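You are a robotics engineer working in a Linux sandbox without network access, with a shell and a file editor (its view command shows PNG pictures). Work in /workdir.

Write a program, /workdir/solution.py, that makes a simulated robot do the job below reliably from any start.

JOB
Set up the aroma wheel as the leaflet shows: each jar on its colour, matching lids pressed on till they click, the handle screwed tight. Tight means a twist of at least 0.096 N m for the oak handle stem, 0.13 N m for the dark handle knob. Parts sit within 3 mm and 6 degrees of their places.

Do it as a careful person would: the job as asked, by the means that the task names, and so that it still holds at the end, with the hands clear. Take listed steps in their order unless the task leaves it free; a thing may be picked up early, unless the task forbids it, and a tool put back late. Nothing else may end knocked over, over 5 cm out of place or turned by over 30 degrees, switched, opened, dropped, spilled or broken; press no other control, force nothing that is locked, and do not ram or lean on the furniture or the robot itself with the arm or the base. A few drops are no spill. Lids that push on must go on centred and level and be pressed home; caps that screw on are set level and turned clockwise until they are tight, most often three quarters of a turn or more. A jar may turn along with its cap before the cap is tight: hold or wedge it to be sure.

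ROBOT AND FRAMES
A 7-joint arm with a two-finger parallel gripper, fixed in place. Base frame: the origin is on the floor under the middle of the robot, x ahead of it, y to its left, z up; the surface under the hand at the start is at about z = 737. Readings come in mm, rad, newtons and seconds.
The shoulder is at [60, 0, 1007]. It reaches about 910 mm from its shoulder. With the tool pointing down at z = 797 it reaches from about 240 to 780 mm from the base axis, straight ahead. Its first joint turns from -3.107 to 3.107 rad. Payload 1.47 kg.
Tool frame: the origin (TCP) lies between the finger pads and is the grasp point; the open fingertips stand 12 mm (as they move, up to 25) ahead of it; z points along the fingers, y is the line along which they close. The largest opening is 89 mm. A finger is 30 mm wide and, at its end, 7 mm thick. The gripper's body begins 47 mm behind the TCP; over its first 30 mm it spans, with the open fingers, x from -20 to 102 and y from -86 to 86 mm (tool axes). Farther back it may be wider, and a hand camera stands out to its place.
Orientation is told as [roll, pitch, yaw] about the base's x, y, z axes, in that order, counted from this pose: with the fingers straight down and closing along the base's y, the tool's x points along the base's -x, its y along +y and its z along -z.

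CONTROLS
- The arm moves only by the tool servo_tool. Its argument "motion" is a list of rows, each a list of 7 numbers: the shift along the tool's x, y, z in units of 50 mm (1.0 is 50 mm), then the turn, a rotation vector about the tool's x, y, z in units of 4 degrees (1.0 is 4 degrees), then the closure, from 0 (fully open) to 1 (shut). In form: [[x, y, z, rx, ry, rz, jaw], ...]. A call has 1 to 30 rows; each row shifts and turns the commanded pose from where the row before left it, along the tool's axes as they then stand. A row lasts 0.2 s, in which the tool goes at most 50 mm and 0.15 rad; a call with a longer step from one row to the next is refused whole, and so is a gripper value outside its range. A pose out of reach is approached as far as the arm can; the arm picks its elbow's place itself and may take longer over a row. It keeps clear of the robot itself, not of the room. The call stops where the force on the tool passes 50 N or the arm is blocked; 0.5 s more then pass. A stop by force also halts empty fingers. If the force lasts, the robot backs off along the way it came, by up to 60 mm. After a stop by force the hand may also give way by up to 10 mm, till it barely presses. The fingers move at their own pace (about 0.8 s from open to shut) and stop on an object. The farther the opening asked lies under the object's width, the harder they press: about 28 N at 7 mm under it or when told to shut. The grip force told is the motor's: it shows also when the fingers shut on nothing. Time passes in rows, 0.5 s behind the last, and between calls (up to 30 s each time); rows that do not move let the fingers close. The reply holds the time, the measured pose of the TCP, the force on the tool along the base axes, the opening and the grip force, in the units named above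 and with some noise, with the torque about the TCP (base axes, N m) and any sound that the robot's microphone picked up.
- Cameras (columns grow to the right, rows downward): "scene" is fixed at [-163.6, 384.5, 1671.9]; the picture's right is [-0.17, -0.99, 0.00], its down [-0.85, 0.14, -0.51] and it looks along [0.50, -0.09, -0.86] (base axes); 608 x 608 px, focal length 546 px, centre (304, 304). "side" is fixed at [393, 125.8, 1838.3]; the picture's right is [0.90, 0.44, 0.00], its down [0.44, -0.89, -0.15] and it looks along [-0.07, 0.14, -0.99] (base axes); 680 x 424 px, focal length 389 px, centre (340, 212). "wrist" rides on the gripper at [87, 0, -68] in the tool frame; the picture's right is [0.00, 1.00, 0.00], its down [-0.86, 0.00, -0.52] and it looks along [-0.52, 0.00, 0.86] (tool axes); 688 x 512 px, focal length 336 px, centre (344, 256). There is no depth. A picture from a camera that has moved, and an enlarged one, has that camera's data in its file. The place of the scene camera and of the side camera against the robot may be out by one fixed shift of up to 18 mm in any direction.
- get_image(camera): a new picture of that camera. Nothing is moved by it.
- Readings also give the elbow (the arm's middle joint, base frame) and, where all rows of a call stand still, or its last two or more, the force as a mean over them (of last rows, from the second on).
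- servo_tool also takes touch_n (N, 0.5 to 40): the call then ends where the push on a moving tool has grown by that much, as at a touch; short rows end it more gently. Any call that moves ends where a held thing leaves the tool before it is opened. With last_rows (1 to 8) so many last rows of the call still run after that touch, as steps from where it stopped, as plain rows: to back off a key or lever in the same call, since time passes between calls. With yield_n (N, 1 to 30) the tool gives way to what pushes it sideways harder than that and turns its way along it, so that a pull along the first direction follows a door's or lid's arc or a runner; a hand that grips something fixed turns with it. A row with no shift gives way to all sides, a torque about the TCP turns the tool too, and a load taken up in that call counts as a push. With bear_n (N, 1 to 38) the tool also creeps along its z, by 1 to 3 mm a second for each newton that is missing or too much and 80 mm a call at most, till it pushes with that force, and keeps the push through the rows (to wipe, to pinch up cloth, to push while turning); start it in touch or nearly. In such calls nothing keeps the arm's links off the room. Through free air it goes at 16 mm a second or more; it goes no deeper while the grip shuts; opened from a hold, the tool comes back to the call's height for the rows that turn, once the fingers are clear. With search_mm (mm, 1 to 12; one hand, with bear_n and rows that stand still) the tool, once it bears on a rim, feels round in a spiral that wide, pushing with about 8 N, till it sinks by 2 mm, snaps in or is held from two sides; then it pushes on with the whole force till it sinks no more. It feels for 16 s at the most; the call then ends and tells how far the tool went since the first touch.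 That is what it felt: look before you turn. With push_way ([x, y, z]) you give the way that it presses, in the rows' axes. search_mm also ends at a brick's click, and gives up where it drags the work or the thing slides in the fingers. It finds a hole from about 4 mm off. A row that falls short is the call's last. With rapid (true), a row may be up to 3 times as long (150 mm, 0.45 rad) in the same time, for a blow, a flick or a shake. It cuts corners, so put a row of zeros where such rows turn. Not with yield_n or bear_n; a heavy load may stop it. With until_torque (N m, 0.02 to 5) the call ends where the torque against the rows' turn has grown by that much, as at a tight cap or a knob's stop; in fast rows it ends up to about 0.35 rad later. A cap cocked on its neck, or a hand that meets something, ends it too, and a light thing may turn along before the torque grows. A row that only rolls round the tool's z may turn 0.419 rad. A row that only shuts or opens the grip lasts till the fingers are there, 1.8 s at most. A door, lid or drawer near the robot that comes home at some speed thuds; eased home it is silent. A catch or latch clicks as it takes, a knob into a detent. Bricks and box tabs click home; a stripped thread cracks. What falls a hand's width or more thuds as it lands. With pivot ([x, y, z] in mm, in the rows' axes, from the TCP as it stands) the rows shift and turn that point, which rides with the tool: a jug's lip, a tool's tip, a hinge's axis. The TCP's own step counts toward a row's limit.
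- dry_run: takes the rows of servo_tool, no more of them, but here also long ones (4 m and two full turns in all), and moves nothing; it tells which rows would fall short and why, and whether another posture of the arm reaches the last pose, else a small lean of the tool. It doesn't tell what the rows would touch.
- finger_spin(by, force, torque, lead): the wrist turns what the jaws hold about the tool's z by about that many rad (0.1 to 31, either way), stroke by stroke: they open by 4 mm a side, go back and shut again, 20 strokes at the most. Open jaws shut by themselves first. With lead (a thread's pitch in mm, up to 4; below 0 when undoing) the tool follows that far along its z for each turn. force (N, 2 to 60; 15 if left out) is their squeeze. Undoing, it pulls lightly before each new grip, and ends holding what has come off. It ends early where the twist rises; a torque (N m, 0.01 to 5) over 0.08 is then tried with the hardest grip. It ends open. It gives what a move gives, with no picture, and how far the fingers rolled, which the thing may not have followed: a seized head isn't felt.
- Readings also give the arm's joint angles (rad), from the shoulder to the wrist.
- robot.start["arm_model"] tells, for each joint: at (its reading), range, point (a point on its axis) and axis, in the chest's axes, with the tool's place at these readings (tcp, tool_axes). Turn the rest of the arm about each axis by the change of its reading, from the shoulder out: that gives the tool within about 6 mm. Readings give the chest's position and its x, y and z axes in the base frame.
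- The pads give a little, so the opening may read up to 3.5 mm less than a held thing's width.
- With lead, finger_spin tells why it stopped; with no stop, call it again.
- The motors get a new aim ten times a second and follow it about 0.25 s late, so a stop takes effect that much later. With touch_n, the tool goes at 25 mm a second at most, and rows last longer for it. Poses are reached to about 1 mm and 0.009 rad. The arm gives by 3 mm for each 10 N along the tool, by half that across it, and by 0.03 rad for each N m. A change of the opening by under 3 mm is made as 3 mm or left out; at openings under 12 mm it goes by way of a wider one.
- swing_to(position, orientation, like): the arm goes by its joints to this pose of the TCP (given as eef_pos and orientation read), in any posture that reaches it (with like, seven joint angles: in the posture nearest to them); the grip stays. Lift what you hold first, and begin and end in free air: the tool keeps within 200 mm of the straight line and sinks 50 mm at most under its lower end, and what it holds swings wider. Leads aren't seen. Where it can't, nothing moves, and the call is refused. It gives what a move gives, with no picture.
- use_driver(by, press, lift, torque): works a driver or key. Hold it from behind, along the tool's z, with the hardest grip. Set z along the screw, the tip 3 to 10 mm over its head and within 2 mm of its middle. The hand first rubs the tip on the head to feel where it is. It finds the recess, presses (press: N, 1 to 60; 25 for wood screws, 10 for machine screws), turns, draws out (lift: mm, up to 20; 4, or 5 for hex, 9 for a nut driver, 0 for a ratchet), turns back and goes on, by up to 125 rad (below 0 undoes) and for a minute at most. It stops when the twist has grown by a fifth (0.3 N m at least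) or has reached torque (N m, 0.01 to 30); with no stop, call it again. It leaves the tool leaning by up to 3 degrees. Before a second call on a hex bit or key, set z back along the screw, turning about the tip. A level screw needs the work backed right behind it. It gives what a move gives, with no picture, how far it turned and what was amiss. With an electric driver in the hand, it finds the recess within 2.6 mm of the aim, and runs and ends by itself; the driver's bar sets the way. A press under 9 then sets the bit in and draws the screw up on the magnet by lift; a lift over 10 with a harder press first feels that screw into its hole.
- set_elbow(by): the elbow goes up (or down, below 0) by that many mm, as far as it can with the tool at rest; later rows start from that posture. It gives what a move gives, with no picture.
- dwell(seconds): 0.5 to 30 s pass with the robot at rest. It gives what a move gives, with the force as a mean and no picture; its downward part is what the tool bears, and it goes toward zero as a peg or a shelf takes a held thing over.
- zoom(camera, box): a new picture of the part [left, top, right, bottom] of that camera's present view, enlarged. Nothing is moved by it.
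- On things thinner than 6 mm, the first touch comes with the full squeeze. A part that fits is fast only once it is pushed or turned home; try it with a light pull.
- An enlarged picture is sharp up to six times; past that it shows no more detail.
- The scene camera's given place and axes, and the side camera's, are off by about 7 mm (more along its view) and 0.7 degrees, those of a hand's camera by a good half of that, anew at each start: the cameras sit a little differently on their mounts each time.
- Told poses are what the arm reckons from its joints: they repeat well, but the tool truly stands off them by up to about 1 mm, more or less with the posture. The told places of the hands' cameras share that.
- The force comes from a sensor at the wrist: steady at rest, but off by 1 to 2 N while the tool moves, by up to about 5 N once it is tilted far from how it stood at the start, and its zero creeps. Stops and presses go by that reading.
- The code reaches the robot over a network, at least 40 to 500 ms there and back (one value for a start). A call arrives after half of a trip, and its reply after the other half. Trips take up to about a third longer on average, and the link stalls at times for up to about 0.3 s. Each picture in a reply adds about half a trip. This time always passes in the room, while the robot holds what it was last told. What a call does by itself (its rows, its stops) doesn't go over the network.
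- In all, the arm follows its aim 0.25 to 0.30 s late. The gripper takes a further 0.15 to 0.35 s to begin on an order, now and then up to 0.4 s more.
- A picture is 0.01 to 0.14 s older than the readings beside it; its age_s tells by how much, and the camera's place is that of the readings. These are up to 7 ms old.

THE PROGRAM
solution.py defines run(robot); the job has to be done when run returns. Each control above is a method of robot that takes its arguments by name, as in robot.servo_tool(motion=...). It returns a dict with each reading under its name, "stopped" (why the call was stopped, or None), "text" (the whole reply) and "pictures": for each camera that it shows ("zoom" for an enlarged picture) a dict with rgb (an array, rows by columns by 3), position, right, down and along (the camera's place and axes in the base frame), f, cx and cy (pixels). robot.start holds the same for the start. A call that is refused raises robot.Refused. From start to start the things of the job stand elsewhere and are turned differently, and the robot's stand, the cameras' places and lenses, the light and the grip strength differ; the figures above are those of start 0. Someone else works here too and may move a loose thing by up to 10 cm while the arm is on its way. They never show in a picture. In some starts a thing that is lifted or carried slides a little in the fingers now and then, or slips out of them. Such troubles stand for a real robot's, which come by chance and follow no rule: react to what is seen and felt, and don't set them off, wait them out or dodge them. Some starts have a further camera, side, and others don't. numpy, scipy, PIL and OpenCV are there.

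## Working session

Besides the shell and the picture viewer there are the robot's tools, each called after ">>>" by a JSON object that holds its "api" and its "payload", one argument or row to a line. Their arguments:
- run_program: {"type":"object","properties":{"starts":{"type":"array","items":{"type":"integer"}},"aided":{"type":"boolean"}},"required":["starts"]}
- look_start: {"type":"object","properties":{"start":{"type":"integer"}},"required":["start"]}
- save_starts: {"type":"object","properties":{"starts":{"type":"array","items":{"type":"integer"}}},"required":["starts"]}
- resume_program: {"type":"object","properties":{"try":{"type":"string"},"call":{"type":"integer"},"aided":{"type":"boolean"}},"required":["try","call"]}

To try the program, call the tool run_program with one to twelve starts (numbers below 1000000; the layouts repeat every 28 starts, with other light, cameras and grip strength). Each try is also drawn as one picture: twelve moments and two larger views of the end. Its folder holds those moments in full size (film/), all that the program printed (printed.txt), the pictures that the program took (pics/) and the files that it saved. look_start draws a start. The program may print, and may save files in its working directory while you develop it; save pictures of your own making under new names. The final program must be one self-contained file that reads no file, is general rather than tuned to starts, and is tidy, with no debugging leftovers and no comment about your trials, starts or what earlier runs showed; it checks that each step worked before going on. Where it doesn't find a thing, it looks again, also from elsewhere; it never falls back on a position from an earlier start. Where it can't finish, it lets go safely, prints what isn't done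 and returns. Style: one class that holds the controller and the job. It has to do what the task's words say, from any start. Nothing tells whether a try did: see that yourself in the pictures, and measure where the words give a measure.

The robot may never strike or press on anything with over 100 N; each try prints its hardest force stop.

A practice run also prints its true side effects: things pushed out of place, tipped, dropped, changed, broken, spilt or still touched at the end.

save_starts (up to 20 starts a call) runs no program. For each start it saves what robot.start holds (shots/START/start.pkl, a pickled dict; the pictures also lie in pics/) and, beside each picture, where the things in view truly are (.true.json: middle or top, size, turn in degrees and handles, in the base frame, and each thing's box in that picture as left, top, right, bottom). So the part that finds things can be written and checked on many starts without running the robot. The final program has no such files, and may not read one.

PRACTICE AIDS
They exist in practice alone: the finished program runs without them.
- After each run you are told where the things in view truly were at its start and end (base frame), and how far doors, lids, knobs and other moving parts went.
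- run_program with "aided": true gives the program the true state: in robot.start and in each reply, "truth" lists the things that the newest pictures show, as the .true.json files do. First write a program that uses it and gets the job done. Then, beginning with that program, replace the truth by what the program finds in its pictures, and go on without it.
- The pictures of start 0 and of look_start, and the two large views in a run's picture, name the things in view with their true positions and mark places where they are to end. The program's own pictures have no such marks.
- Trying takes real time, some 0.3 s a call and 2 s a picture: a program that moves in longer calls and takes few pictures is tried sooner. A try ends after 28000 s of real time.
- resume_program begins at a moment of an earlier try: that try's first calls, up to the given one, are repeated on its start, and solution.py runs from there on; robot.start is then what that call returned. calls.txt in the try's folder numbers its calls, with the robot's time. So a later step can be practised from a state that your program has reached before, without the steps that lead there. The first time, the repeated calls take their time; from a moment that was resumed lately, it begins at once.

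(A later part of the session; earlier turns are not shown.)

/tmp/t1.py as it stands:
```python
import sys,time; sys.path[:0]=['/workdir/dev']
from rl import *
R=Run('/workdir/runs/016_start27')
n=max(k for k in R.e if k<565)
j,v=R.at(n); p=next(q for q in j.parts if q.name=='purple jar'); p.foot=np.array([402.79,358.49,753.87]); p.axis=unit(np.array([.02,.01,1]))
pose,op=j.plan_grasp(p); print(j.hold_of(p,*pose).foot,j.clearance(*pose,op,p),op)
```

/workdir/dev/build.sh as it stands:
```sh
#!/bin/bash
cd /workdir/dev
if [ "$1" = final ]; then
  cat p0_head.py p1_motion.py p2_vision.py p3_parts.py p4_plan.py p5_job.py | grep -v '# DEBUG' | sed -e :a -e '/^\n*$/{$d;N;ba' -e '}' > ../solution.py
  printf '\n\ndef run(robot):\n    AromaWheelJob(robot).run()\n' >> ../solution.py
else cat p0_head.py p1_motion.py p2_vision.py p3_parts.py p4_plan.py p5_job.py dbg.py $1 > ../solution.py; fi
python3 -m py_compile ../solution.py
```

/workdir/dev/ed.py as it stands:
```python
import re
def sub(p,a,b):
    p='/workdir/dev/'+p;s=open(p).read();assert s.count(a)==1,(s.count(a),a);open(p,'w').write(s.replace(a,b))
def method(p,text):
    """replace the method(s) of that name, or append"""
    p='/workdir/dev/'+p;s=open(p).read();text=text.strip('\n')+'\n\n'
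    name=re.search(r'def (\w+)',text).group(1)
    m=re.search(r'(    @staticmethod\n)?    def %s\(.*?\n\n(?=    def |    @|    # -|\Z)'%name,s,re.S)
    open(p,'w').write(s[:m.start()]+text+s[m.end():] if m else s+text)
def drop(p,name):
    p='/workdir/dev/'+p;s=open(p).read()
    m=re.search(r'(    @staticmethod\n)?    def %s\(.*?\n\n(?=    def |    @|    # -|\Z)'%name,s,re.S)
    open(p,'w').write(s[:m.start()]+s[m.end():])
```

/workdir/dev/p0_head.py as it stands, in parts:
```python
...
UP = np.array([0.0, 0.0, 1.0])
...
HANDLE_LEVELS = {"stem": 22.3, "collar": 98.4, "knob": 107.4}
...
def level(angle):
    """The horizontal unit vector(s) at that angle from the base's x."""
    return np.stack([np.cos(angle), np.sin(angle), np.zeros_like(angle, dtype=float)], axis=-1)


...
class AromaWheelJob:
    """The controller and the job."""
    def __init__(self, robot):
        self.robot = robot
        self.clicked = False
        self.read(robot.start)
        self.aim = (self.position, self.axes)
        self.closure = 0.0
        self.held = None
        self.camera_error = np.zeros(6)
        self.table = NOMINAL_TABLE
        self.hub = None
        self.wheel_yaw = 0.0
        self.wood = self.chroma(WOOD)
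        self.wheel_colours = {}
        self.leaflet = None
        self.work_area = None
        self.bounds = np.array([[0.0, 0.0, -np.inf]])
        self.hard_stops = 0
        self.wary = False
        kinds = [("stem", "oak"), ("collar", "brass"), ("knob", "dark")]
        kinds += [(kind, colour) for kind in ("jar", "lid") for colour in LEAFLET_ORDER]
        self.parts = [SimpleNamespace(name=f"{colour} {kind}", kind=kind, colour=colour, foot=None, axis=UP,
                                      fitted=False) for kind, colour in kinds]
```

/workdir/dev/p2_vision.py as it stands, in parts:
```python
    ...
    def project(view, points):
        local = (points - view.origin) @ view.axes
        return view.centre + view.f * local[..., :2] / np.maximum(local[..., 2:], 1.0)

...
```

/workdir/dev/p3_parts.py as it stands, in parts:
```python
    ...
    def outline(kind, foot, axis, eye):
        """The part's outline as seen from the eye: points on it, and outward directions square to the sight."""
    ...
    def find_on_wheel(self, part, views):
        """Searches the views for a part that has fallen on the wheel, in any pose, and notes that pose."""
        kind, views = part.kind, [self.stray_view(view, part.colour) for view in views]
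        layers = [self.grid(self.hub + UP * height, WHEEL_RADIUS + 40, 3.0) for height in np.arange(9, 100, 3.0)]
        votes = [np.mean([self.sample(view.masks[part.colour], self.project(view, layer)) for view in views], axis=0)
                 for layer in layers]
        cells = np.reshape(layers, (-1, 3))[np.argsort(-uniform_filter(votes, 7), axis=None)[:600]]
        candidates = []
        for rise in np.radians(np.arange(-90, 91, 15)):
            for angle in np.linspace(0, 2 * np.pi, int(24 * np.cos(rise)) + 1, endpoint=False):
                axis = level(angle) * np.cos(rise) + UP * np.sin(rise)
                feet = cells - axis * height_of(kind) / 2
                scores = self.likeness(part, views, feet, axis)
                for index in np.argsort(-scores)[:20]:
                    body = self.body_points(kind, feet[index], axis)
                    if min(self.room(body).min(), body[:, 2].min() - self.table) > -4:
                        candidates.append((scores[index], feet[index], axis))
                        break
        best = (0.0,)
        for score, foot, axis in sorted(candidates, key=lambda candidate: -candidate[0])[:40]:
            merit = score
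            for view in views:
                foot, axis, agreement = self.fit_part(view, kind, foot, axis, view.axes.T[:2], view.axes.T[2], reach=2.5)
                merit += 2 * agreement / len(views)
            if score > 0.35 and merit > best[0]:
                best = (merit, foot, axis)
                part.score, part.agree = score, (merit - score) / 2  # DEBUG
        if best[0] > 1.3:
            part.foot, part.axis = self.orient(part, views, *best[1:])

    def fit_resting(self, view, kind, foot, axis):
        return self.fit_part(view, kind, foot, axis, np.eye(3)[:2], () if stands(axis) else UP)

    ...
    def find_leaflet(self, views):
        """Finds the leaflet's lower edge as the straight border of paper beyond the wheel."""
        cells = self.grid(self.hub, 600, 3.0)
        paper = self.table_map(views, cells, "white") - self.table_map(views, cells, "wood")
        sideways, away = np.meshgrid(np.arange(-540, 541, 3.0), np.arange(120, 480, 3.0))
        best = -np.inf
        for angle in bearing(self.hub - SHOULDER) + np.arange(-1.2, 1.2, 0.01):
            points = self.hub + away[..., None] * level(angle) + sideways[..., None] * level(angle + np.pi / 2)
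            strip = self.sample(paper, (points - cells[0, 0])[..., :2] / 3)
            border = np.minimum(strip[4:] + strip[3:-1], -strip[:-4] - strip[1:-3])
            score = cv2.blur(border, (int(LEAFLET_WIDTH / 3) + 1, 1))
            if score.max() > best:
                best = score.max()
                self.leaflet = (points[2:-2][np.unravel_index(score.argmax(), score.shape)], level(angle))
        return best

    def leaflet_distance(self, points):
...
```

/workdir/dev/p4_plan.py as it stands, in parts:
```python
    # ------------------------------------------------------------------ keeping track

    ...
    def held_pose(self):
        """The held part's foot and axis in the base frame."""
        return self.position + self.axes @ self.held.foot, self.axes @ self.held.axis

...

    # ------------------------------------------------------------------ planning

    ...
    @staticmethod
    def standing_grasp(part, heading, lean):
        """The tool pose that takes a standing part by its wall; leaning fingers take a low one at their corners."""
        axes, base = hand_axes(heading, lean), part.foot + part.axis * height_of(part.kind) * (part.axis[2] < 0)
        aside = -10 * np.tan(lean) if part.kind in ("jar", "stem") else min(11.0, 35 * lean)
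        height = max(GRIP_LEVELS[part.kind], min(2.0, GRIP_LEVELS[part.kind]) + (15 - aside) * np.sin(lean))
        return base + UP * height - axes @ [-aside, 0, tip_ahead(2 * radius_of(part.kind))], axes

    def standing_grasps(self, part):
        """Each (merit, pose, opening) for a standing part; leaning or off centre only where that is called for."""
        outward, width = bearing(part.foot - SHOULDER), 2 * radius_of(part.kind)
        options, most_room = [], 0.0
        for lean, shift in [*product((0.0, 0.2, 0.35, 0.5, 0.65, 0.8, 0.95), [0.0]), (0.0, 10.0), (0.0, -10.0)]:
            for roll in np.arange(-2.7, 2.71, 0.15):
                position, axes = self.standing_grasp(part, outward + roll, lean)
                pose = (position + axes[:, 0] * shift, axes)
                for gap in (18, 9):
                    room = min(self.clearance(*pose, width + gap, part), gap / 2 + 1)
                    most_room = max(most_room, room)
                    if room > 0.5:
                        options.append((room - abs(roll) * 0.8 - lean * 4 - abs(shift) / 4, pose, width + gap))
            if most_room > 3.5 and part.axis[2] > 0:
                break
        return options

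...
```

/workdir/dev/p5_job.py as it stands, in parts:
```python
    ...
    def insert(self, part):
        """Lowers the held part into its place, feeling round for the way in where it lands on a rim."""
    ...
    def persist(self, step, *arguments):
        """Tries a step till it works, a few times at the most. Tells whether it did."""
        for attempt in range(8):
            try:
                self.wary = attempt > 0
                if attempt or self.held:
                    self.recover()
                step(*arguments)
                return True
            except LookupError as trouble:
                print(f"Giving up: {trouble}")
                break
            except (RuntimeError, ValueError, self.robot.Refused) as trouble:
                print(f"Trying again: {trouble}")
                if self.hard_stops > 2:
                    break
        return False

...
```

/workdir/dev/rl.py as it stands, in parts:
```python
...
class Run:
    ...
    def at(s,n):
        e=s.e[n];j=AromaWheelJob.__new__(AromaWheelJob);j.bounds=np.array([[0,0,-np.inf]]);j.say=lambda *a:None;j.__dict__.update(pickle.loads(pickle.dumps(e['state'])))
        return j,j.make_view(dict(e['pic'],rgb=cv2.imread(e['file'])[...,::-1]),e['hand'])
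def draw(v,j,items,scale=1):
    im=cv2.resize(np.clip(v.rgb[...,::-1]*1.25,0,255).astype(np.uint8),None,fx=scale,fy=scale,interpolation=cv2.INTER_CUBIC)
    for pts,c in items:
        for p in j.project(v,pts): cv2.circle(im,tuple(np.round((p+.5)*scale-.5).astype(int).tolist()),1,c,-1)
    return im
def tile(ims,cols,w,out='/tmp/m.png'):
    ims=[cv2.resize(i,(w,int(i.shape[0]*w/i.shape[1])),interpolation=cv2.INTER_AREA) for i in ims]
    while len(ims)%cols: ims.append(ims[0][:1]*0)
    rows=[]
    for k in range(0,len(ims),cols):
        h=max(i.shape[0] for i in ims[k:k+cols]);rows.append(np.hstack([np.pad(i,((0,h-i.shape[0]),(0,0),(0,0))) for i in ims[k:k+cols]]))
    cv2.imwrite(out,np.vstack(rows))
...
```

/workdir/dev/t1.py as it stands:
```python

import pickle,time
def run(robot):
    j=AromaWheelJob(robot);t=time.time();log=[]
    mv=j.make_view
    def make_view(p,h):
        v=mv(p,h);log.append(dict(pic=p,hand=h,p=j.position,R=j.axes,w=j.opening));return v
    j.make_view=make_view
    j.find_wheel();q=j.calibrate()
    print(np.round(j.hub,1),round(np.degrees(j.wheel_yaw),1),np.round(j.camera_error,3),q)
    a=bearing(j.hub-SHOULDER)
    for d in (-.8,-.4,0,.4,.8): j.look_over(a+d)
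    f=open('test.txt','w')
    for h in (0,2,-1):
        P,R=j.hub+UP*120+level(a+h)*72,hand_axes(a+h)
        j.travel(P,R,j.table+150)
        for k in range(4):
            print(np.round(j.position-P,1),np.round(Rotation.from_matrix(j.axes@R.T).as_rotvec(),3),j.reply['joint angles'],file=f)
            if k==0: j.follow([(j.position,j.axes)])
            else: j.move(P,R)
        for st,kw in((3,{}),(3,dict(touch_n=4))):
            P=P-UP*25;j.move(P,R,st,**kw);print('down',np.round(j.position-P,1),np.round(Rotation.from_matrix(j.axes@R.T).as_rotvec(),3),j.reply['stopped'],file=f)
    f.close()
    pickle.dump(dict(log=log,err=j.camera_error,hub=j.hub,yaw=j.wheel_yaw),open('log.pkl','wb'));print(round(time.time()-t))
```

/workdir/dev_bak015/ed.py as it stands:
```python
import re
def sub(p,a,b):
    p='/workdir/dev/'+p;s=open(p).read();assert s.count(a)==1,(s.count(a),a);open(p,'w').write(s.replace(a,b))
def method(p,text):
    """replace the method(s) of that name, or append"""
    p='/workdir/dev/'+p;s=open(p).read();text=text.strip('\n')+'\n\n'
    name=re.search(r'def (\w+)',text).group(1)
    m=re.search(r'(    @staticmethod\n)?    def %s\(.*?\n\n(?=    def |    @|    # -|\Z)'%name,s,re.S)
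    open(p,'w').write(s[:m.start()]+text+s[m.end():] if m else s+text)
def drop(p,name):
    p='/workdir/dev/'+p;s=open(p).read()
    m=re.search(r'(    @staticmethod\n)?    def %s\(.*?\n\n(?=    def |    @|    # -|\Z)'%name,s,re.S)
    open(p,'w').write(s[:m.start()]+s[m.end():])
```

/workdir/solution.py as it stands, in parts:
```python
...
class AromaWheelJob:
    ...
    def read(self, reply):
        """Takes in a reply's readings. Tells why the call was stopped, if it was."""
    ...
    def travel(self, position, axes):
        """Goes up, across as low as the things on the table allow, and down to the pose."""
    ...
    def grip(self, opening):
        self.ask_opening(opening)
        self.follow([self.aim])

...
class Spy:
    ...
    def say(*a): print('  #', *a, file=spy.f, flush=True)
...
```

```bash
cd /workdir; python3 - <<'E'
import sys; sys.path.insert(0,'/workdir/dev')
from ed import *
sub('p4_plan.py','''        options, most_room = [], 0.0
        for lean, shift in [*product((0.0, 0.2, 0.35, 0.5, 0.65, 0.8, 0.95), [0.0]), (0.0, 10.0), (0.0, -10.0)]:
            for roll in np.arange(-2.7, 2.71, 0.15):
                position, axes = self.standing_grasp(part, outward + roll, lean)
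                pose = (position + axes[:, 0] * shift, axes)
''','''        options, most_room, leans = [], 0.0, (0.0, 0.2, 0.35, 0.5, 0.65, 0.8, 0.95)
        for shift, lean in product((0.0, 11.0, -11.0), leans):
            for roll in np.arange(-2.7, 2.71, 0.15):
                pose = self.standing_grasp(part, outward + roll, lean, shift)
''')
sub('p4_plan.py','''            if most_room > 3.5 and part.axis[2] > 0:''','''            if most_room > 3.5 and (part.axis[2] > 0 or lean == leans[-1]):''')
sub('p4_plan.py','def standing_grasp(part, heading, lean):','def standing_grasp(part, heading, lean, shift):')
sub('p4_plan.py','''        aside = -10 * np.tan(lean) if part.kind in ("jar", "stem") else min(11.0, 35 * lean)
''','''        aside = shift or (-10 * np.tan(lean) if part.kind in ("jar", "stem") else min(11.0, 35 * lean))
''')
E
dev/build.sh; time python3 /tmp/t1.py; grep -B22 -m1 "jaws are shut" runs/014_start25/trace.txt | grep -v "get_image\|zoom" | cut -c1-220
```

```text
[ 1.41  0.   42.08] 4.32165963579002 50
146 travel>go_through>go_through  motio=26 421.9 [644.3,-5.8,827.7] [0.2,0.8,-0.2] [-0.12,0.05,0.0] 50.5 0.0 [-0.2,0.2,-0.1,0.9,-2.5] 
  # find dark knob True 1.00 0.58 [647.25  -6.78 737.16]  
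148 move>go_through>go_through  motio=2 423.4 [647.1,-7.2,819.4] [0.2,0.2,0.1] [-0.03,0.05,0.0] 50.5 0.2 [-0.2,0.2,-0.1,0.9,-2.5] 
149 pick>reach_for>feel  motio=11 touch=6 426.3 [647.4,-6.6,765.2] [-0.1,0.1,0.0] [-0.01,0.01,0.0] 50.5 0.0 [-0.2,0.2,-0.2,0.8,-2.4] 
150 take_upright>pick>grip  motio=1 427.9 [647.4,-6.7,765.5] [0.2,0.1,0.6] [-0.04,0.05,0.0] 31.6 23.7 [-0.2,0.2,-0.2,0.8,-2.4] 
  # gripped dark knob [-2.99 -0.39 -0.01] 0.56
153 travel>go_through>go_through  motio=26 434.5 [466.4,91.7,919.9] [0.2,0.3,-0.1] [-0.04,0.04,-0.01] 31.6 23.5 [0.1,0.1,0.0,0.9,-0.0] 
  # wheel True [463.66  91.85 737.16] 269.3 (312, 314)
  # held knob [ 0.   0.3 -0.5] 0.0 0.55
156 move>go_through>go_through  motio=3 436.5 [466.7,91.7,895.6] [0.2,0.3,-0.2] [-0.04,0.05,0.0] 31.6 23.8 [0.1,0.1,0.0,0.9,-0.0] 
157 move>go_through>go_through  motio=2 437.6 [466.3,92.8,888.4] [-0.2,0.4,0.2] [-0.06,-0.01,-0.01] 31.6 23.5 [0.1,0.1,0.0,0.8,-0.0] 
158 fit>insert>feel  motio=13 touch=8 439.5 [466.3,93.0,884.6] [0.1,0.4,0.4] [-0.07,0.07,0.0] 31.6 23.4 [0.1,0.1,0.0,0.8,-0.0] stopped in row 6: touch
  # rest dark knob [-0.22  0.6   4.7 ] [ -0.05  -0.66 -12.2 ]
159 persist>fit>insert  motio=3 bear_=10 searc=4 456.6 [461.0,103.6,879.2] [0.0,0.4,0.8] [-0.05,0.05,0.0] 31.3 21.7 [0.1,0.1,0.0,0.8,0.0] the tool went since the first touch: [-5.6, 11.0, -5.2] | stopped in row 3: it san
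160 persist>fit>insert  motio=1 457.5 [461.0,103.6,879.3] [-0.1,0.2,0.4] [-0.01,0.04,-0.01] 31.3 22.4 [0.1,0.1,0.0,0.8,0.0] 
  # searched [-5.5  11.27 -0.6 ]
161 fit>screw>spin finger_spin by=13.0 force=20 lead=1.25 torqu=0.195 478.8 [464.5,99.8,880.6] [0.2,0.2,0.0] [-0.04,0.05,0.0] 0.0 21.0 [0.1,0.1,0.0,0.8,-0.5] fingers rolled: 2.618 | strokes: 2 | stopped: the grip shut on
162 fit>screw>spin finger_spin by=13.0 force=20 lead=1.25 torqu=0.195 481.0 [464.6,99.9,880.6] [0.2,0.3,-0.1] [-0.04,0.05,0.0] 0.0 21.1 [0.1,0.1,0.0,0.8,-0.5] fingers rolled: 0.0 | strokes: 0 | stopped: the jaws are shut
real	0m3.763s
user	0m3.455s
sys	0m0.460s
```

```bash
cd /workdir; python3 - <<'E'
import glob,re,numpy as np,collections
np.set_printoptions(suppress=True,precision=2,linewidth=200)
def nums(l): return [np.array(x.split(),float) for x in re.findall(r'\[([-0-9. ]*)\]',l)]
G=collections.defaultdict(list)
for f in sorted(glob.glob('runs/01[2-6]_*/trace.txt')):
    fl='';n=0
    for l in open(f):
        if l[0]!=' ' and l.split()[0].isdigit(): n=int(l.split()[0])
        if l.startswith('  # find'): fl=l
        if l.startswith('  # onwheel'): fl=''
        if l.startswith('  # gripped') and fl:
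            d=nums(l)[0]; a=float(l.split()[-1]); k=l.split()[3]
            if abs(d[2])<0.03:
                G[k].append([d[0],d[1],a,float(fl.split()[6])])
                if abs(d[0])>1.3 or a<0.55: print(f[5:-10],n,l.strip()[10:],'| find',fl.split()[5:7])
for k,v in G.items(): v=np.array(v); print(k,len(v),'mean',v.mean(0),'sd',v.std(0),'min',v.min(0),'max',v.max(0))
E
```

```text
012_start4 135 dark knob [ 1.98  0.92 -0.01] 0.51 | find ['1.00', '0.52']
012_start4 152 dark knob [1.77 0.8  0.  ] 0.53 | find ['1.00', '0.53']
012_start4 169 dark knob [ 2.2   1.25 -0.01] 0.53 | find ['0.97', '0.53']
012_start4 220 dark knob [ 1.11  0.95 -0.01] 0.54 | find ['1.00', '0.53']
014_start14 183 orange jar [-0.08  0.27  0.  ] 0.54 | find ['0.99', '0.53']
014_start25 152 dark knob [-2.99 -0.39 -0.01] 0.56 | find ['1.00', '0.58']
015_start15 2914 blue lid [ 0.   -0.07 -0.  ] 0.52 | find ['1.00', '0.68']
015_start15 2995 red lid [1.16 2.48 0.  ] 0.43 | find ['1.00', '0.51']Traceback (most recent call last):
  File "<stdin>", line 8, in <module>
IndexError: list index out of range
```

```bash
cd /workdir; cat > /tmp/g.py <<'E'
import glob,re,numpy as np,collections,sys
np.set_printoptions(suppress=True,precision=2,linewidth=200)
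def nums(l): return [np.array(x.split(),float) for x in re.findall(r'\[([^\]]*)\]',l)]
G=collections.defaultdict(list)
for f in sorted(glob.glob('runs/%s_*/trace.txt'%sys.argv[1])):
    fl='';n=0
    for l in open(f):
        if l[0]!=' ' and l.split() and l.split()[0].isdigit(): n=int(l.split()[0])
        if l.startswith('  # find'): fl=l
        if l.startswith('  # onwheel'): fl=''
        if l.startswith('  # gripped') and fl:
            d=nums(l)[0]; a=float(l.split()[-1]); k=l.split()[3]
            if abs(d[2])<0.03:
                G[k].append([d[0],d[1],a,float(fl.split()[6])])
                if abs(d[0])>1.3 or k=='knob': print(f[5:-10],n,l.strip()[10:],'| find',fl.split()[5:7])
for k,v in G.items(): v=np.array(v); print(k,len(v),'mean',v.mean(0),'sd',v.std(0),'min',v.min(0),'max',v.max(0))
E
python3 /tmp/g.py '01[2-6]'
```

```text
012_start0 83 dark knob [-0.07  0.1  -0.01] 0.70 | find ['1.00', '0.60']
012_start0 96 dark knob [ 0.83 -0.11  0.  ] 0.67 | find ['1.00', '0.62']
012_start1 83 dark knob [ 0.75 -0.29  0.  ] 0.71 | find ['1.00', '0.67']
012_start1 100 dark knob [ 0.79 -0.43 -0.  ] 0.76 | find ['1.00', '0.70']
012_start1 117 dark knob [ 0.46 -0.61  0.  ] 0.75 | find ['1.00', '0.67']
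012_start1 134 dark knob [ 0.84 -0.26  0.  ] 0.77 | find ['1.00', '0.68']
012_start1 151 dark knob [ 0.57 -0.27 -0.  ] 0.73 | find ['1.00', '0.68']
012_start12 99 dark knob [ 0.54 -0.12  0.  ] 0.76 | find ['1.00', '0.67']
012_start17 97 dark knob [ 0.94 -0.5  -0.  ] 0.81 | find ['1.00', '0.64']
012_start17 114 dark knob [ 0.68 -0.42 -0.  ] 0.82 | find ['1.00', '0.65']
012_start17 131 dark knob [ 0.32 -0.15  0.  ] 0.78 | find ['0.98', '0.65']
012_start17 148 dark knob [ 0.63  0.1  -0.  ] 0.78 | find ['1.00', '0.67']
012_start17 165 dark knob [ 0.48 -0.23  0.  ] 0.77 | find ['1.00', '0.66']
012_start3 147 dark knob [ 0.43 -0.36  0.  ] 0.77 | find ['1.00', '0.68']
012_start4 135 dark knob [ 1.98  0.92 -0.01] 0.51 | find ['1.00', '0.52']
012_start4 152 dark knob [1.77 0.8  0.  ] 0.53 | find ['1.00', '0.53']
012_start4 169 dark knob [ 2.2   1.25 -0.01] 0.53 | find ['0.97', '0.53']
012_start4 186 dark knob [1.25 0.84 0.01] 0.56 | find ['0.99', '0.54']
012_start4 203 dark knob [0.98 0.93 0.  ] 0.55 | find ['1.00', '0.51']
012_start4 220 dark knob [ 1.11  0.95 -0.01] 0.54 | find ['1.00', '0.53']
012_start6 98 dark knob [ 0.67  0.09 -0.  ] 0.79 | find ['1.00', '0.66']
012_start8 95 dark knob [ 0.42 -0.16 -0.  ] 0.73 | find ['1.00', '0.66']
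012_start9 130 dark knob [ 0.79 -0.05  0.  ] 0.81 | find ['1.00', '0.67']
014_start10 90 dark knob [ 0.49 -0.08  0.  ] 0.78 | find ['1.00', '0.71']
014_start14 118 dark knob [-0.42  0.15 -0.  ] 0.69 | find ['1.00', '0.83']
014_start25 115 dark knob [-0.01 -0.35 -0.  ] 0.67 | find ['1.00', '0.80']
014_start25 152 dark knob [-2.99 -0.39 -0.01] 0.56 | find ['1.00', '0.58']
014_start4 146 dark knob [0.8  0.43 0.  ] 0.79 | find ['1.00', '0.71']
014_start7 106 dark knob [ 0.39  0.4  -0.  ] 0.71 | find ['1.00', '0.79']
016_start13 112 dark knob [ 0.93  0.44 -0.  ] 0.65 | find ['1.00', '0.76']
016_start23 116 dark knob [ 0.09 -0.36  0.02] 0.81 | find ['0.99', '0.71']
016_start23 130 dark knob [ 0.49 -0.54 -0.  ] 0.81 | find ['1.00', '0.78']
016_start24 172 dark knob [ 0.37 -0.15 -0.  ] 0.69 | find ['1.00', '0.75']
016_start27 186 dark knob [ 0.5   0.12 -0.  ] 0.82 | find ['1.00', '0.84']
016_start39 109 dark knob [0.09 0.15 0.  ] 0.75 | find ['1.00', '0.80']
016_start39 132 dark knob [0.09 0.26 0.02] 0.67 | find ['0.96', '0.63']
016_start39 155 dark knob [ 0.67 -0.07  0.  ] 0.74 | find ['1.00', '0.80']
016_start44 112 dark knob [0.44 0.46 0.  ] 0.72 | find ['1.00', '0.84']
016_start46 109 dark knob [ 0.89  0.52 -0.  ] 0.74 | find ['1.00', '0.84']
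016_start46 206 dark knob [0.7  0.54 0.  ] 0.81 | find ['1.00', '0.86']
016_start48 124 dark knob [ 0.31 -0.17  0.  ] 0.78 | find ['0.99', '0.73']
016_start48 147 dark knob [ 0.15 -0.42 -0.  ] 0.61 | find ['1.00', '0.58']
016_start48 319 orange jar [-1.31 -0.57  0.  ] 0.57 | find ['1.00', '0.65']
016_start49 111 dark knob [ 0.93 -0.54 -0.  ] 0.72 | find ['1.00', '0.78']
016_start53 109 dark knob [ 0.7 -0.2 -0. ] 0.73 | find ['1.00', '0.80']
016_start53 132 dark knob [0.67 0.35 0.  ] 0.57 | find ['1.00', '0.77']
stem 48 mean [ 0.17 -0.07  0.7   0.82] sd [0.25 0.27 0.08 0.07] min [-0.56 -0.61  0.55  0.43] max [0.68 0.57 0.85 0.91]
collar 47 mean [ 0.12 -0.06  0.78  0.75] sd [0.28 0.32 0.07 0.07] min [-0.37 -0.67  0.56  0.63] max [1.29 0.67 0.92 0.95]
knob 45 mean [0.57 0.06 0.71 0.69] sd [0.72 0.46 0.09 0.1 ] min [-2.99 -0.61  0.51  0.51] max [2.2  1.25 0.82 0.86]
jar 321 mean [-0.2  -0.02  0.71  0.64] sd [0.38 0.39 0.05 0.06] min [-1.31 -1.5   0.54  0.  ] max [0.93 2.39 0.96 0.86]
lid 287 mean [ 0.13 -0.03  0.79  0.77] sd [0.29 0.4  0.04 0.06] min [-0.94 -1.03  0.43  0.51] max [1.16 2.48 0.88 0.93]
```

```bash
cd /workdir; rm -f /tmp/m.png; cat > /tmp/t2.py <<'E'
import sys; sys.path[:0]=['/workdir/dev']
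from rl import *
ims=[]
for d,n in (('014_start25',147),('014_start25',152),('014_start25',155),('016_start53',132),('016_start48',147),('016_start46',206)):
    R=Run('/workdir/runs/'+d); j,v=R.at(n); p=j.parts[2]
    if j.held: v.clear[:]=1; foot,axis=j.held_pose()
    else: foot,axis=p.foot,p.axis
    f,a,g=j.fit_resting(v,'knob',foot,axis); print(d,n,foot,axis,f-foot,g)
    im=draw(v,j,[(j.outline('knob',foot,axis,v.origin)[0],(0,255,0)),(j.outline('knob',f,a,v.origin)[0],(0,0,255))],1 if j.held else 4)
    if not j.held: c=(j.project(v,foot+UP*15)*4).astype(int); im=im[c[1]-200:c[1]+200,c[0]-260:c[0]+260]
    ims.append((255*(im/255)**.7).astype(np.uint8))
tile(ims,3,520)
E
python3 /tmp/t2.py
```

```text
014_start25 147 [645.    -5.53 737.16] [0. 0. 1.] [ 2.25 -1.25  0.  ] 0.5770252
014_start25 152 [647.33  -6.65 737.16] [-0.  0.  1.] [ 2.25 -2.    0.  ] 0.5565223
014_start25 155 [463.49  91.39 891.56] [-0.  0.  1.] [-1.25 -0.62  0.  ] 0.5364636
016_start53 132 [653.84 -76.94 738.58] [-0.  0.  1.] [-0.75  0.12  0.  ] 0.56584096
016_start48 147 [642.2  256.4  747.66] [-0. -0.  1.] [0.38 0.25 0.  ] 0.61046225
016_start46 206 [514.02 255.17 734.62] [0. 0. 1.] [ 0.88 -0.12  0.  ] 0.8080193
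```

View /tmp/m.png

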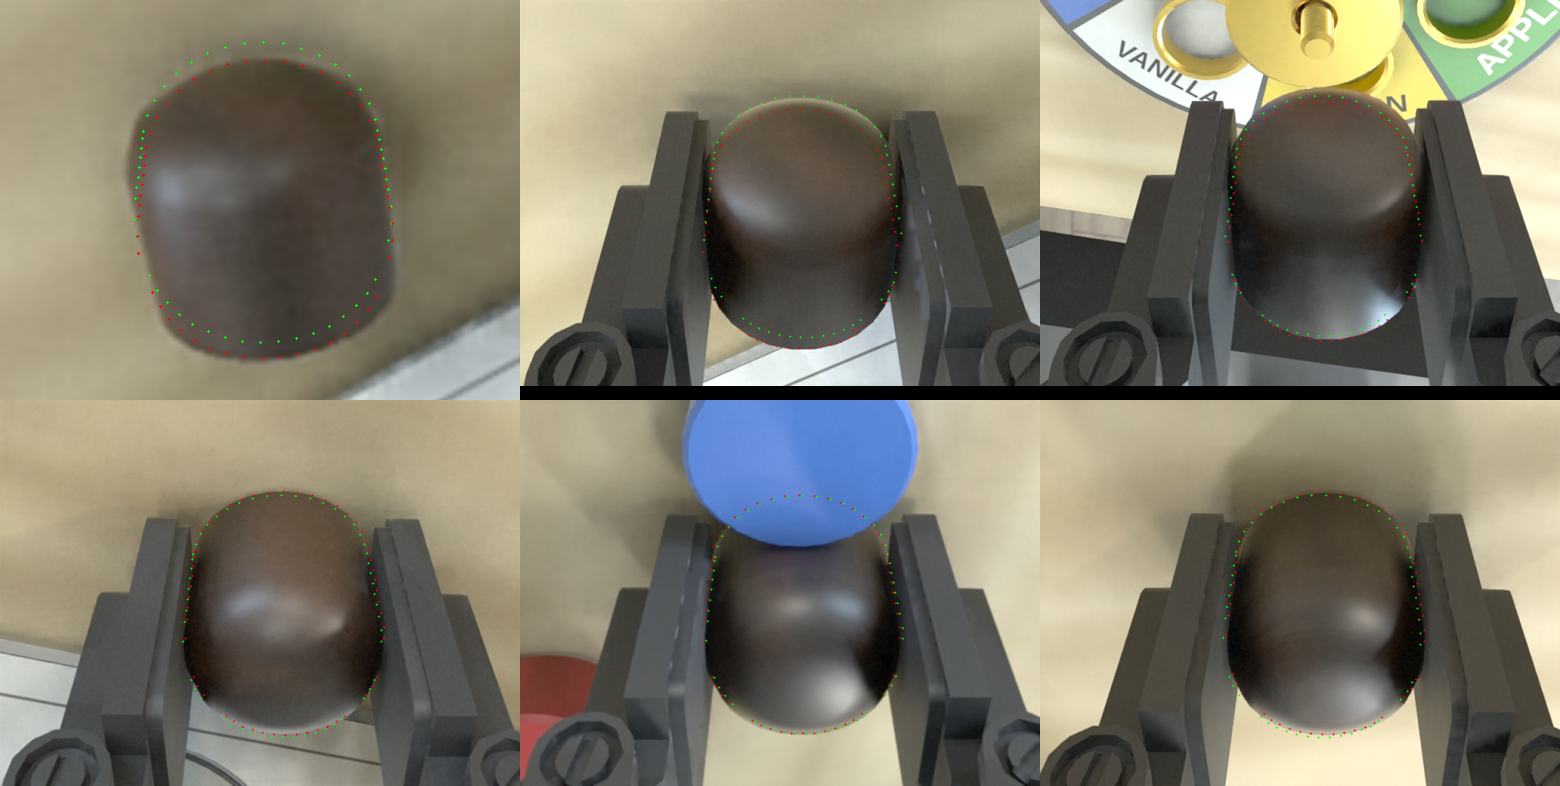

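```bash
cd /workdir; grep -h "left the tool" runs/0{09,10,11,12,15,16}_*/trace.txt | awk '{m=$0; sub(/.*stopped in row /,"",m); sub(/:.*/,"",m); print $2, "row", m}' | sort | uniq -c | sort -rn; grep -H "# onwheel" runs/016_*/trace.txt | sed 's/runs.016_//; s/.trace.txt: *# onwheel//' | cut -c1-120
```

```text
     13 PRINT row 4
     11 travel>go_through>go_through row 4
      8 PRINT row 5
      5 travel>go_through>go_through row 5
      2 travel>go_through>go_through row 6
      2 travel>go_through>go_through row 12
      2 bring>travel>go_through row 5
      2 PRINT row 9
      2 PRINT row 6
      2 PRINT row 12
      1 travel>go_through>servo_tool row 5
      1 travel>go_through>go_through row 9
      1 travel>go_through>go_through row 25
      1 travel>go_through>go_through row 2
      1 travel>go_through>go_through row 19
      1 travel>go_through>go_through row 16
      1 travel>go_through>go_through row 11
      1 take_upright>pick>move row 4
      1 take_upright>pick>move row 3
      1 set_down>travel>go_through row 9
      1 set_down>travel>go_through row 5
      1 set_down>travel>go_through row 4
      1 press>move>go_through row 3
      1 bring>travel>go_through row 4
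      1 PRINT row 3
      1 PRINT row 25
      1 PRINT row 2
      1 PRINT row 19
      1 PRINT row 16
      1 PRINT row 11
start27 purple jar None 0.56 0.47 [402.39 357.32 754.21] [0.04 0.04 1.  ]
start27 purple jar None 0.54 0.48 [402.79 358.49 753.87] [0.02 0.01 1.  ]
start27 purple jar None 0.46 0.52 [404.5  358.87 796.9 ] [-0.02 -0.   -1.  ]
start27 purple jar None 0.47 0.52 [404.79 358.9  797.19] [-0.03 -0.01 -1.  ]
start27 purple jar None 0.53 0.46 [402.14 357.01 754.3 ] [0.04 0.05 1.  ]
start39 blue jar None 0.74 0.42 [336.67 268.14 758.48] [-0.84 -0.55 -0.01]
start44 yellow jar None 0.89 0.64 [622.71  52.96 799.61] [ 0.02 -0.   -1.  ]
start53 orange lid None 0.79 0.60 [516.49  -9.35 758.99] [-0.11  0.22  0.97]grep: runs/010_*/trace.txt: No such file or directory
grep: runs/011_*/trace.txt: No such file or directory
```

```bash
cd /workdir; grep -H "left the tool" runs/0{07,08,09,12,13,14,15,16}_*/trace.txt 2>/dev/null | grep -v PRINT | grep -v "row [456]:" | sed 's/runs.//; s/.trace.txt//; s/>go_through//g' | cut -c1-210 | grep -v "^01[34]"; python3 dev/events.py 016 | grep "slip\|start"; python3 dev/events.py 015 | grep "slip\|start"
```

```text
009_start17:67 take_upright>pick>move  motio=4 229.7 [758.9,316.8,807.7] [0.2,-0.8,1.0] [0.09,0.07,0.04] 27.6 0.0 [0.0,-0.0,0.7,0.0] stopped in row 3: the held thing left the tool; the commanded pose is now the
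012_start0:423 set_down>travel  motio=9 1132.7 [693.5,186.8,821.9] [-0.1,-0.3,0.5] [0.01,0.05,0.04] 24.1 0.1 [0.1,-0.2,0.4,0.1] stopped in row 9: the held thing left the tool; the commanded pose is now the meas
012_start1:512 press>move  motio=3 1077.4 [266.0,350.5,857.2] [-0.5,-0.2,0.2] [0.03,-0.06,-0.02] 13.5 0.1 [0.7,0.1,0.7,-2.4] stopped in row 3: the held thing left the tool; the commanded pose is now the measure
015_start15:623 travel  motio=19 1422.1 [689.8,187.4,859.4] [0.1,-0.7,0.6] [0.09,0.02,0.0] 34.1 0.0 [0.3,-0.0,0.0,1.0,1.4] stopped in row 12: the held thing left the tool; the commanded pose is now the measured
015_start16:201 travel  motio=30 516.0 [529.3,-226.5,847.4] [0.4,-0.2,-0.1] [0.09,0.09,-0.07] 33.6 0.0 [-0.5,0.3,-0.7,1.2,1.4] stopped in row 16: the held thing left the tool; the commanded pose is now the meas
015_start16:447 travel  motio=30 982.4 [532.1,-222.3,845.3] [1.4,-0.4,-0.3] [0.09,0.23,-0.08] 34.0 0.0 [-0.8,0.6,-0.6,1.4,0.8] stopped in row 25: the held thing left the tool; the commanded pose is now the meas
015_start18:270 travel  motio=19 676.2 [532.8,291.1,823.0] [0.5,-0.2,0.6] [0.06,0.11,-0.02] 34.0 0.0 [0.8,0.1,-1.2,1.2,2.2] stopped in row 2: the held thing left the tool; the commanded pose is now the measured
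015_start18:776 travel  motio=19 1695.6 [566.5,272.0,818.4] [-0.9,0.3,0.7] [-0.09,-0.18,0.02] 33.7 0.0 [0.1,0.5,0.1,1.5,0.8] stopped in row 19: the held thing left the tool; the commanded pose is now the measur
015_start18:851 travel  motio=19 1849.4 [531.5,291.8,850.6] [-0.3,-0.1,0.8] [0.0,-0.05,0.0] 33.7 0.0 [1.0,-0.5,0.2,0.8,-1.2] stopped in row 12: the held thing left the tool; the commanded pose is now the measur
015_start20:94 travel  motio=11 217.6 [416.9,241.5,886.9] [0.1,-0.1,-0.5] [0.0,0.0,0.03] 14.8 0.0 [0.7,-0.1,-0.0,0.9,0.0] stopped in row 11: the held thing left the tool; the commanded pose is now the measured 
015_start21:205 travel  motio=30 508.9 [485.6,137.0,847.1] [1.4,1.0,-0.7] [-0.05,0.19,0.16] 34.0 0.1 [0.0,-0.0,0.7,1.1,0.2] stopped in row 9: the held thing left the tool; the commanded pose is now the measured
016_start13 794
  slip 164 orange jar travel row 4: from [146. 502.] at [164.4,501.9,871.7] -> None
016_start23 807
016_start24 825
016_start27 1411
016_start39 1205
016_start44 852
016_start46 1351
  slip 352 orange jar travel row 5: from [-34. 658.] at [7.3,648.9,856.4] -> None
  slip 517 white jar travel row 6: from [310. 577.] at [356.1,542.8,833.0] -> None
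  slip 620 blue jar travel row 6: from [139. 793.] at [219.2,749.7,853.9] -> None
016_start48 1131
  slip 298 orange jar travel row 5: from [520. 419.] at [520.6,418.9,848.1] -> None
  slip 431 yellow jar travel row 4: from [502. 442.] at [502.6,441.4,848.9] -> None
  slip 567 purple jar travel row 5: from [338. 515.] at [343.2,512.9,855.4] -> None
016_start49 973
016_start53 1336
015_start11 3202
015_start13 134
  slip 53 oak stem travel row 5: from [ 29. 537.] at [32.2,532.6,855.1] -> None
015_start15 3012
  slip 623 brass collar travel row 12 from [684. 190.] at [689.8,187.4,859.4] -> ([699.0, 243.0, 753.0], 0)
015_start18 1612
  slip 124 brass collar travel row 4: from [556. 321.] at [556.1,318.5,840.1] -> ([565.0, 337.0, 743.0], 180)
  slip 270 brass collar travel row 2: from [533. 292.] at [532.8,291.1,823.0] -> ([554.0, 275.0, 761.0], 90)
  slip 319 brass collar travel row 5: from [545. 306.] at [544.8,305.9,839.6] -> ([558.0, 295.0, 743.0], 0)
  slip 776 brass collar travel row 19 from [555. 274.] at [566.5,272.0,818.4] -> ([543.0, 266.0, 743.0], 0)
  slip 851 brass collar travel row 12 from [533. 284.] at [531.5,291.8,850.6] -> ([542.0, 242.0, 743.0], 0)
  slip 1086 white jar travel row 4: from [293. 576.] at [292.4,568.9,863.7] -> None
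015_start23 278
015_start24 3487
```

```bash
cd /workdir; python3 - <<'E'
import sys,re; sys.path.insert(0,'/workdir/dev')
from ed import *
sub('p3_parts.py','np.arange(9, 100, 3.0)','np.arange(9, 136, 3.0)')
sub('p0_head.py','self.hub = None','self.hub = np.r_[self.position[:2], self.table]')
sub('p3_parts.py','''level(angle))
        return best
''','''level(angle))
        self.say("leaflet", best)  # DEBUG
''')
sub('p5_job.py','(RuntimeError, ValueError, self.robot.Refused)','(RuntimeError, ValueError, cv2.error, self.robot.Refused)')
# reorder
src=open('dev/p3_parts.py').read().rstrip('\n')+'\n\n'+open('dev/p4_plan.py').read().rstrip('\n')+'\n\n'
M={m.group(2):m.group(0) for m in re.finditer(r'(    @staticmethod\n)?    def (\w+)\(.*?\n\n(?=    def |    @|    # -|\Z)',src,re.S)}
def section(title,names): return '    # '+'-'*66+' '+title+'\n\n'+''.join(M.pop(n) for n in names.split())
a=section('colours and outlines','learn_wood learn_wheel masks table_map body_points outline edge_points fit_part fit_resting shares in_sight likeness orient')
a+=section('finding the parts','is_vacant is_on_wheel search sight find_again settle clear_of_parts stray_view find_on_wheel')
a+=section('the leaflet and the walls','find_leaflet leaflet_distance find_bounds wall_room off_the_walls')
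b=section('keeping track','loose_parts sweep is_gone take_stock survey look_for inspect seat home track_wheel look_for_wheel is_holding held_pose view_of_held track_held')
b+=section('planning','moving_points room clearance standing_grasp standing_grasps lying_grasp lying_grasps free_spots pose_for hold_of can_be_raised plan_set_down plan_grasp')
print('left',list(M))
open('dev/p3_parts.py','w').write(a); open('dev/p4_plan.py','w').write(b)
E
cat > dev/x4.py <<'E'

# experiment: let go of parts over their place
import random
_hv = AromaWheelJob.hover
def hover(self, pose_over, part, height):
    if not hasattr(self, 'dropped'): self.dropped = set(); self.seed = int(self.robot.start['eef_pos'][0] * 10)
    if self.held and part.name not in self.dropped:
        self.dropped.add(part.name); rng = random.Random(self.seed + self.robot.n)
        if rng.random() < (0.6 if part.kind in HANDLE_LEVELS else 0.2):
            p, a = pose_over(part, height)
            self.travel(p + level(rng.random() * 6.28) * rng.choice([0, 0, 4, 10]), a)
            self.grip(self.opening + 12)
            self.say('DROP', part.name, self.position - p)
            raise RuntimeError('dropped')
    return _hv(self, pose_over, part, height)
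AromaWheelJob.hover = hover
E
sed -n '/^def _run/,/^AromaWheelJob.run/p' dev/x3.py >> dev/x4.py; dev/build.sh final; wc -l solution.py; awk 'length>120{print FILENAME": "FNR": "length}' solution.py; python3 -m pyflakes solution.py 2>&1 | head; dev/build.sh x4.py
```

```text
left []
1540 solution.py
solution.py: 603: 121
solution.py: 799: 121
solution.py: 810: 123
solution.py: 854: 122
solution.py: 860: 122
solution.py: 891: 121
solution.py: 1095: 123
solution.py: 1099: 122
solution.py: 1162: 121
solution.py: 1237: 121
python3.13: No module named pyflakes
```

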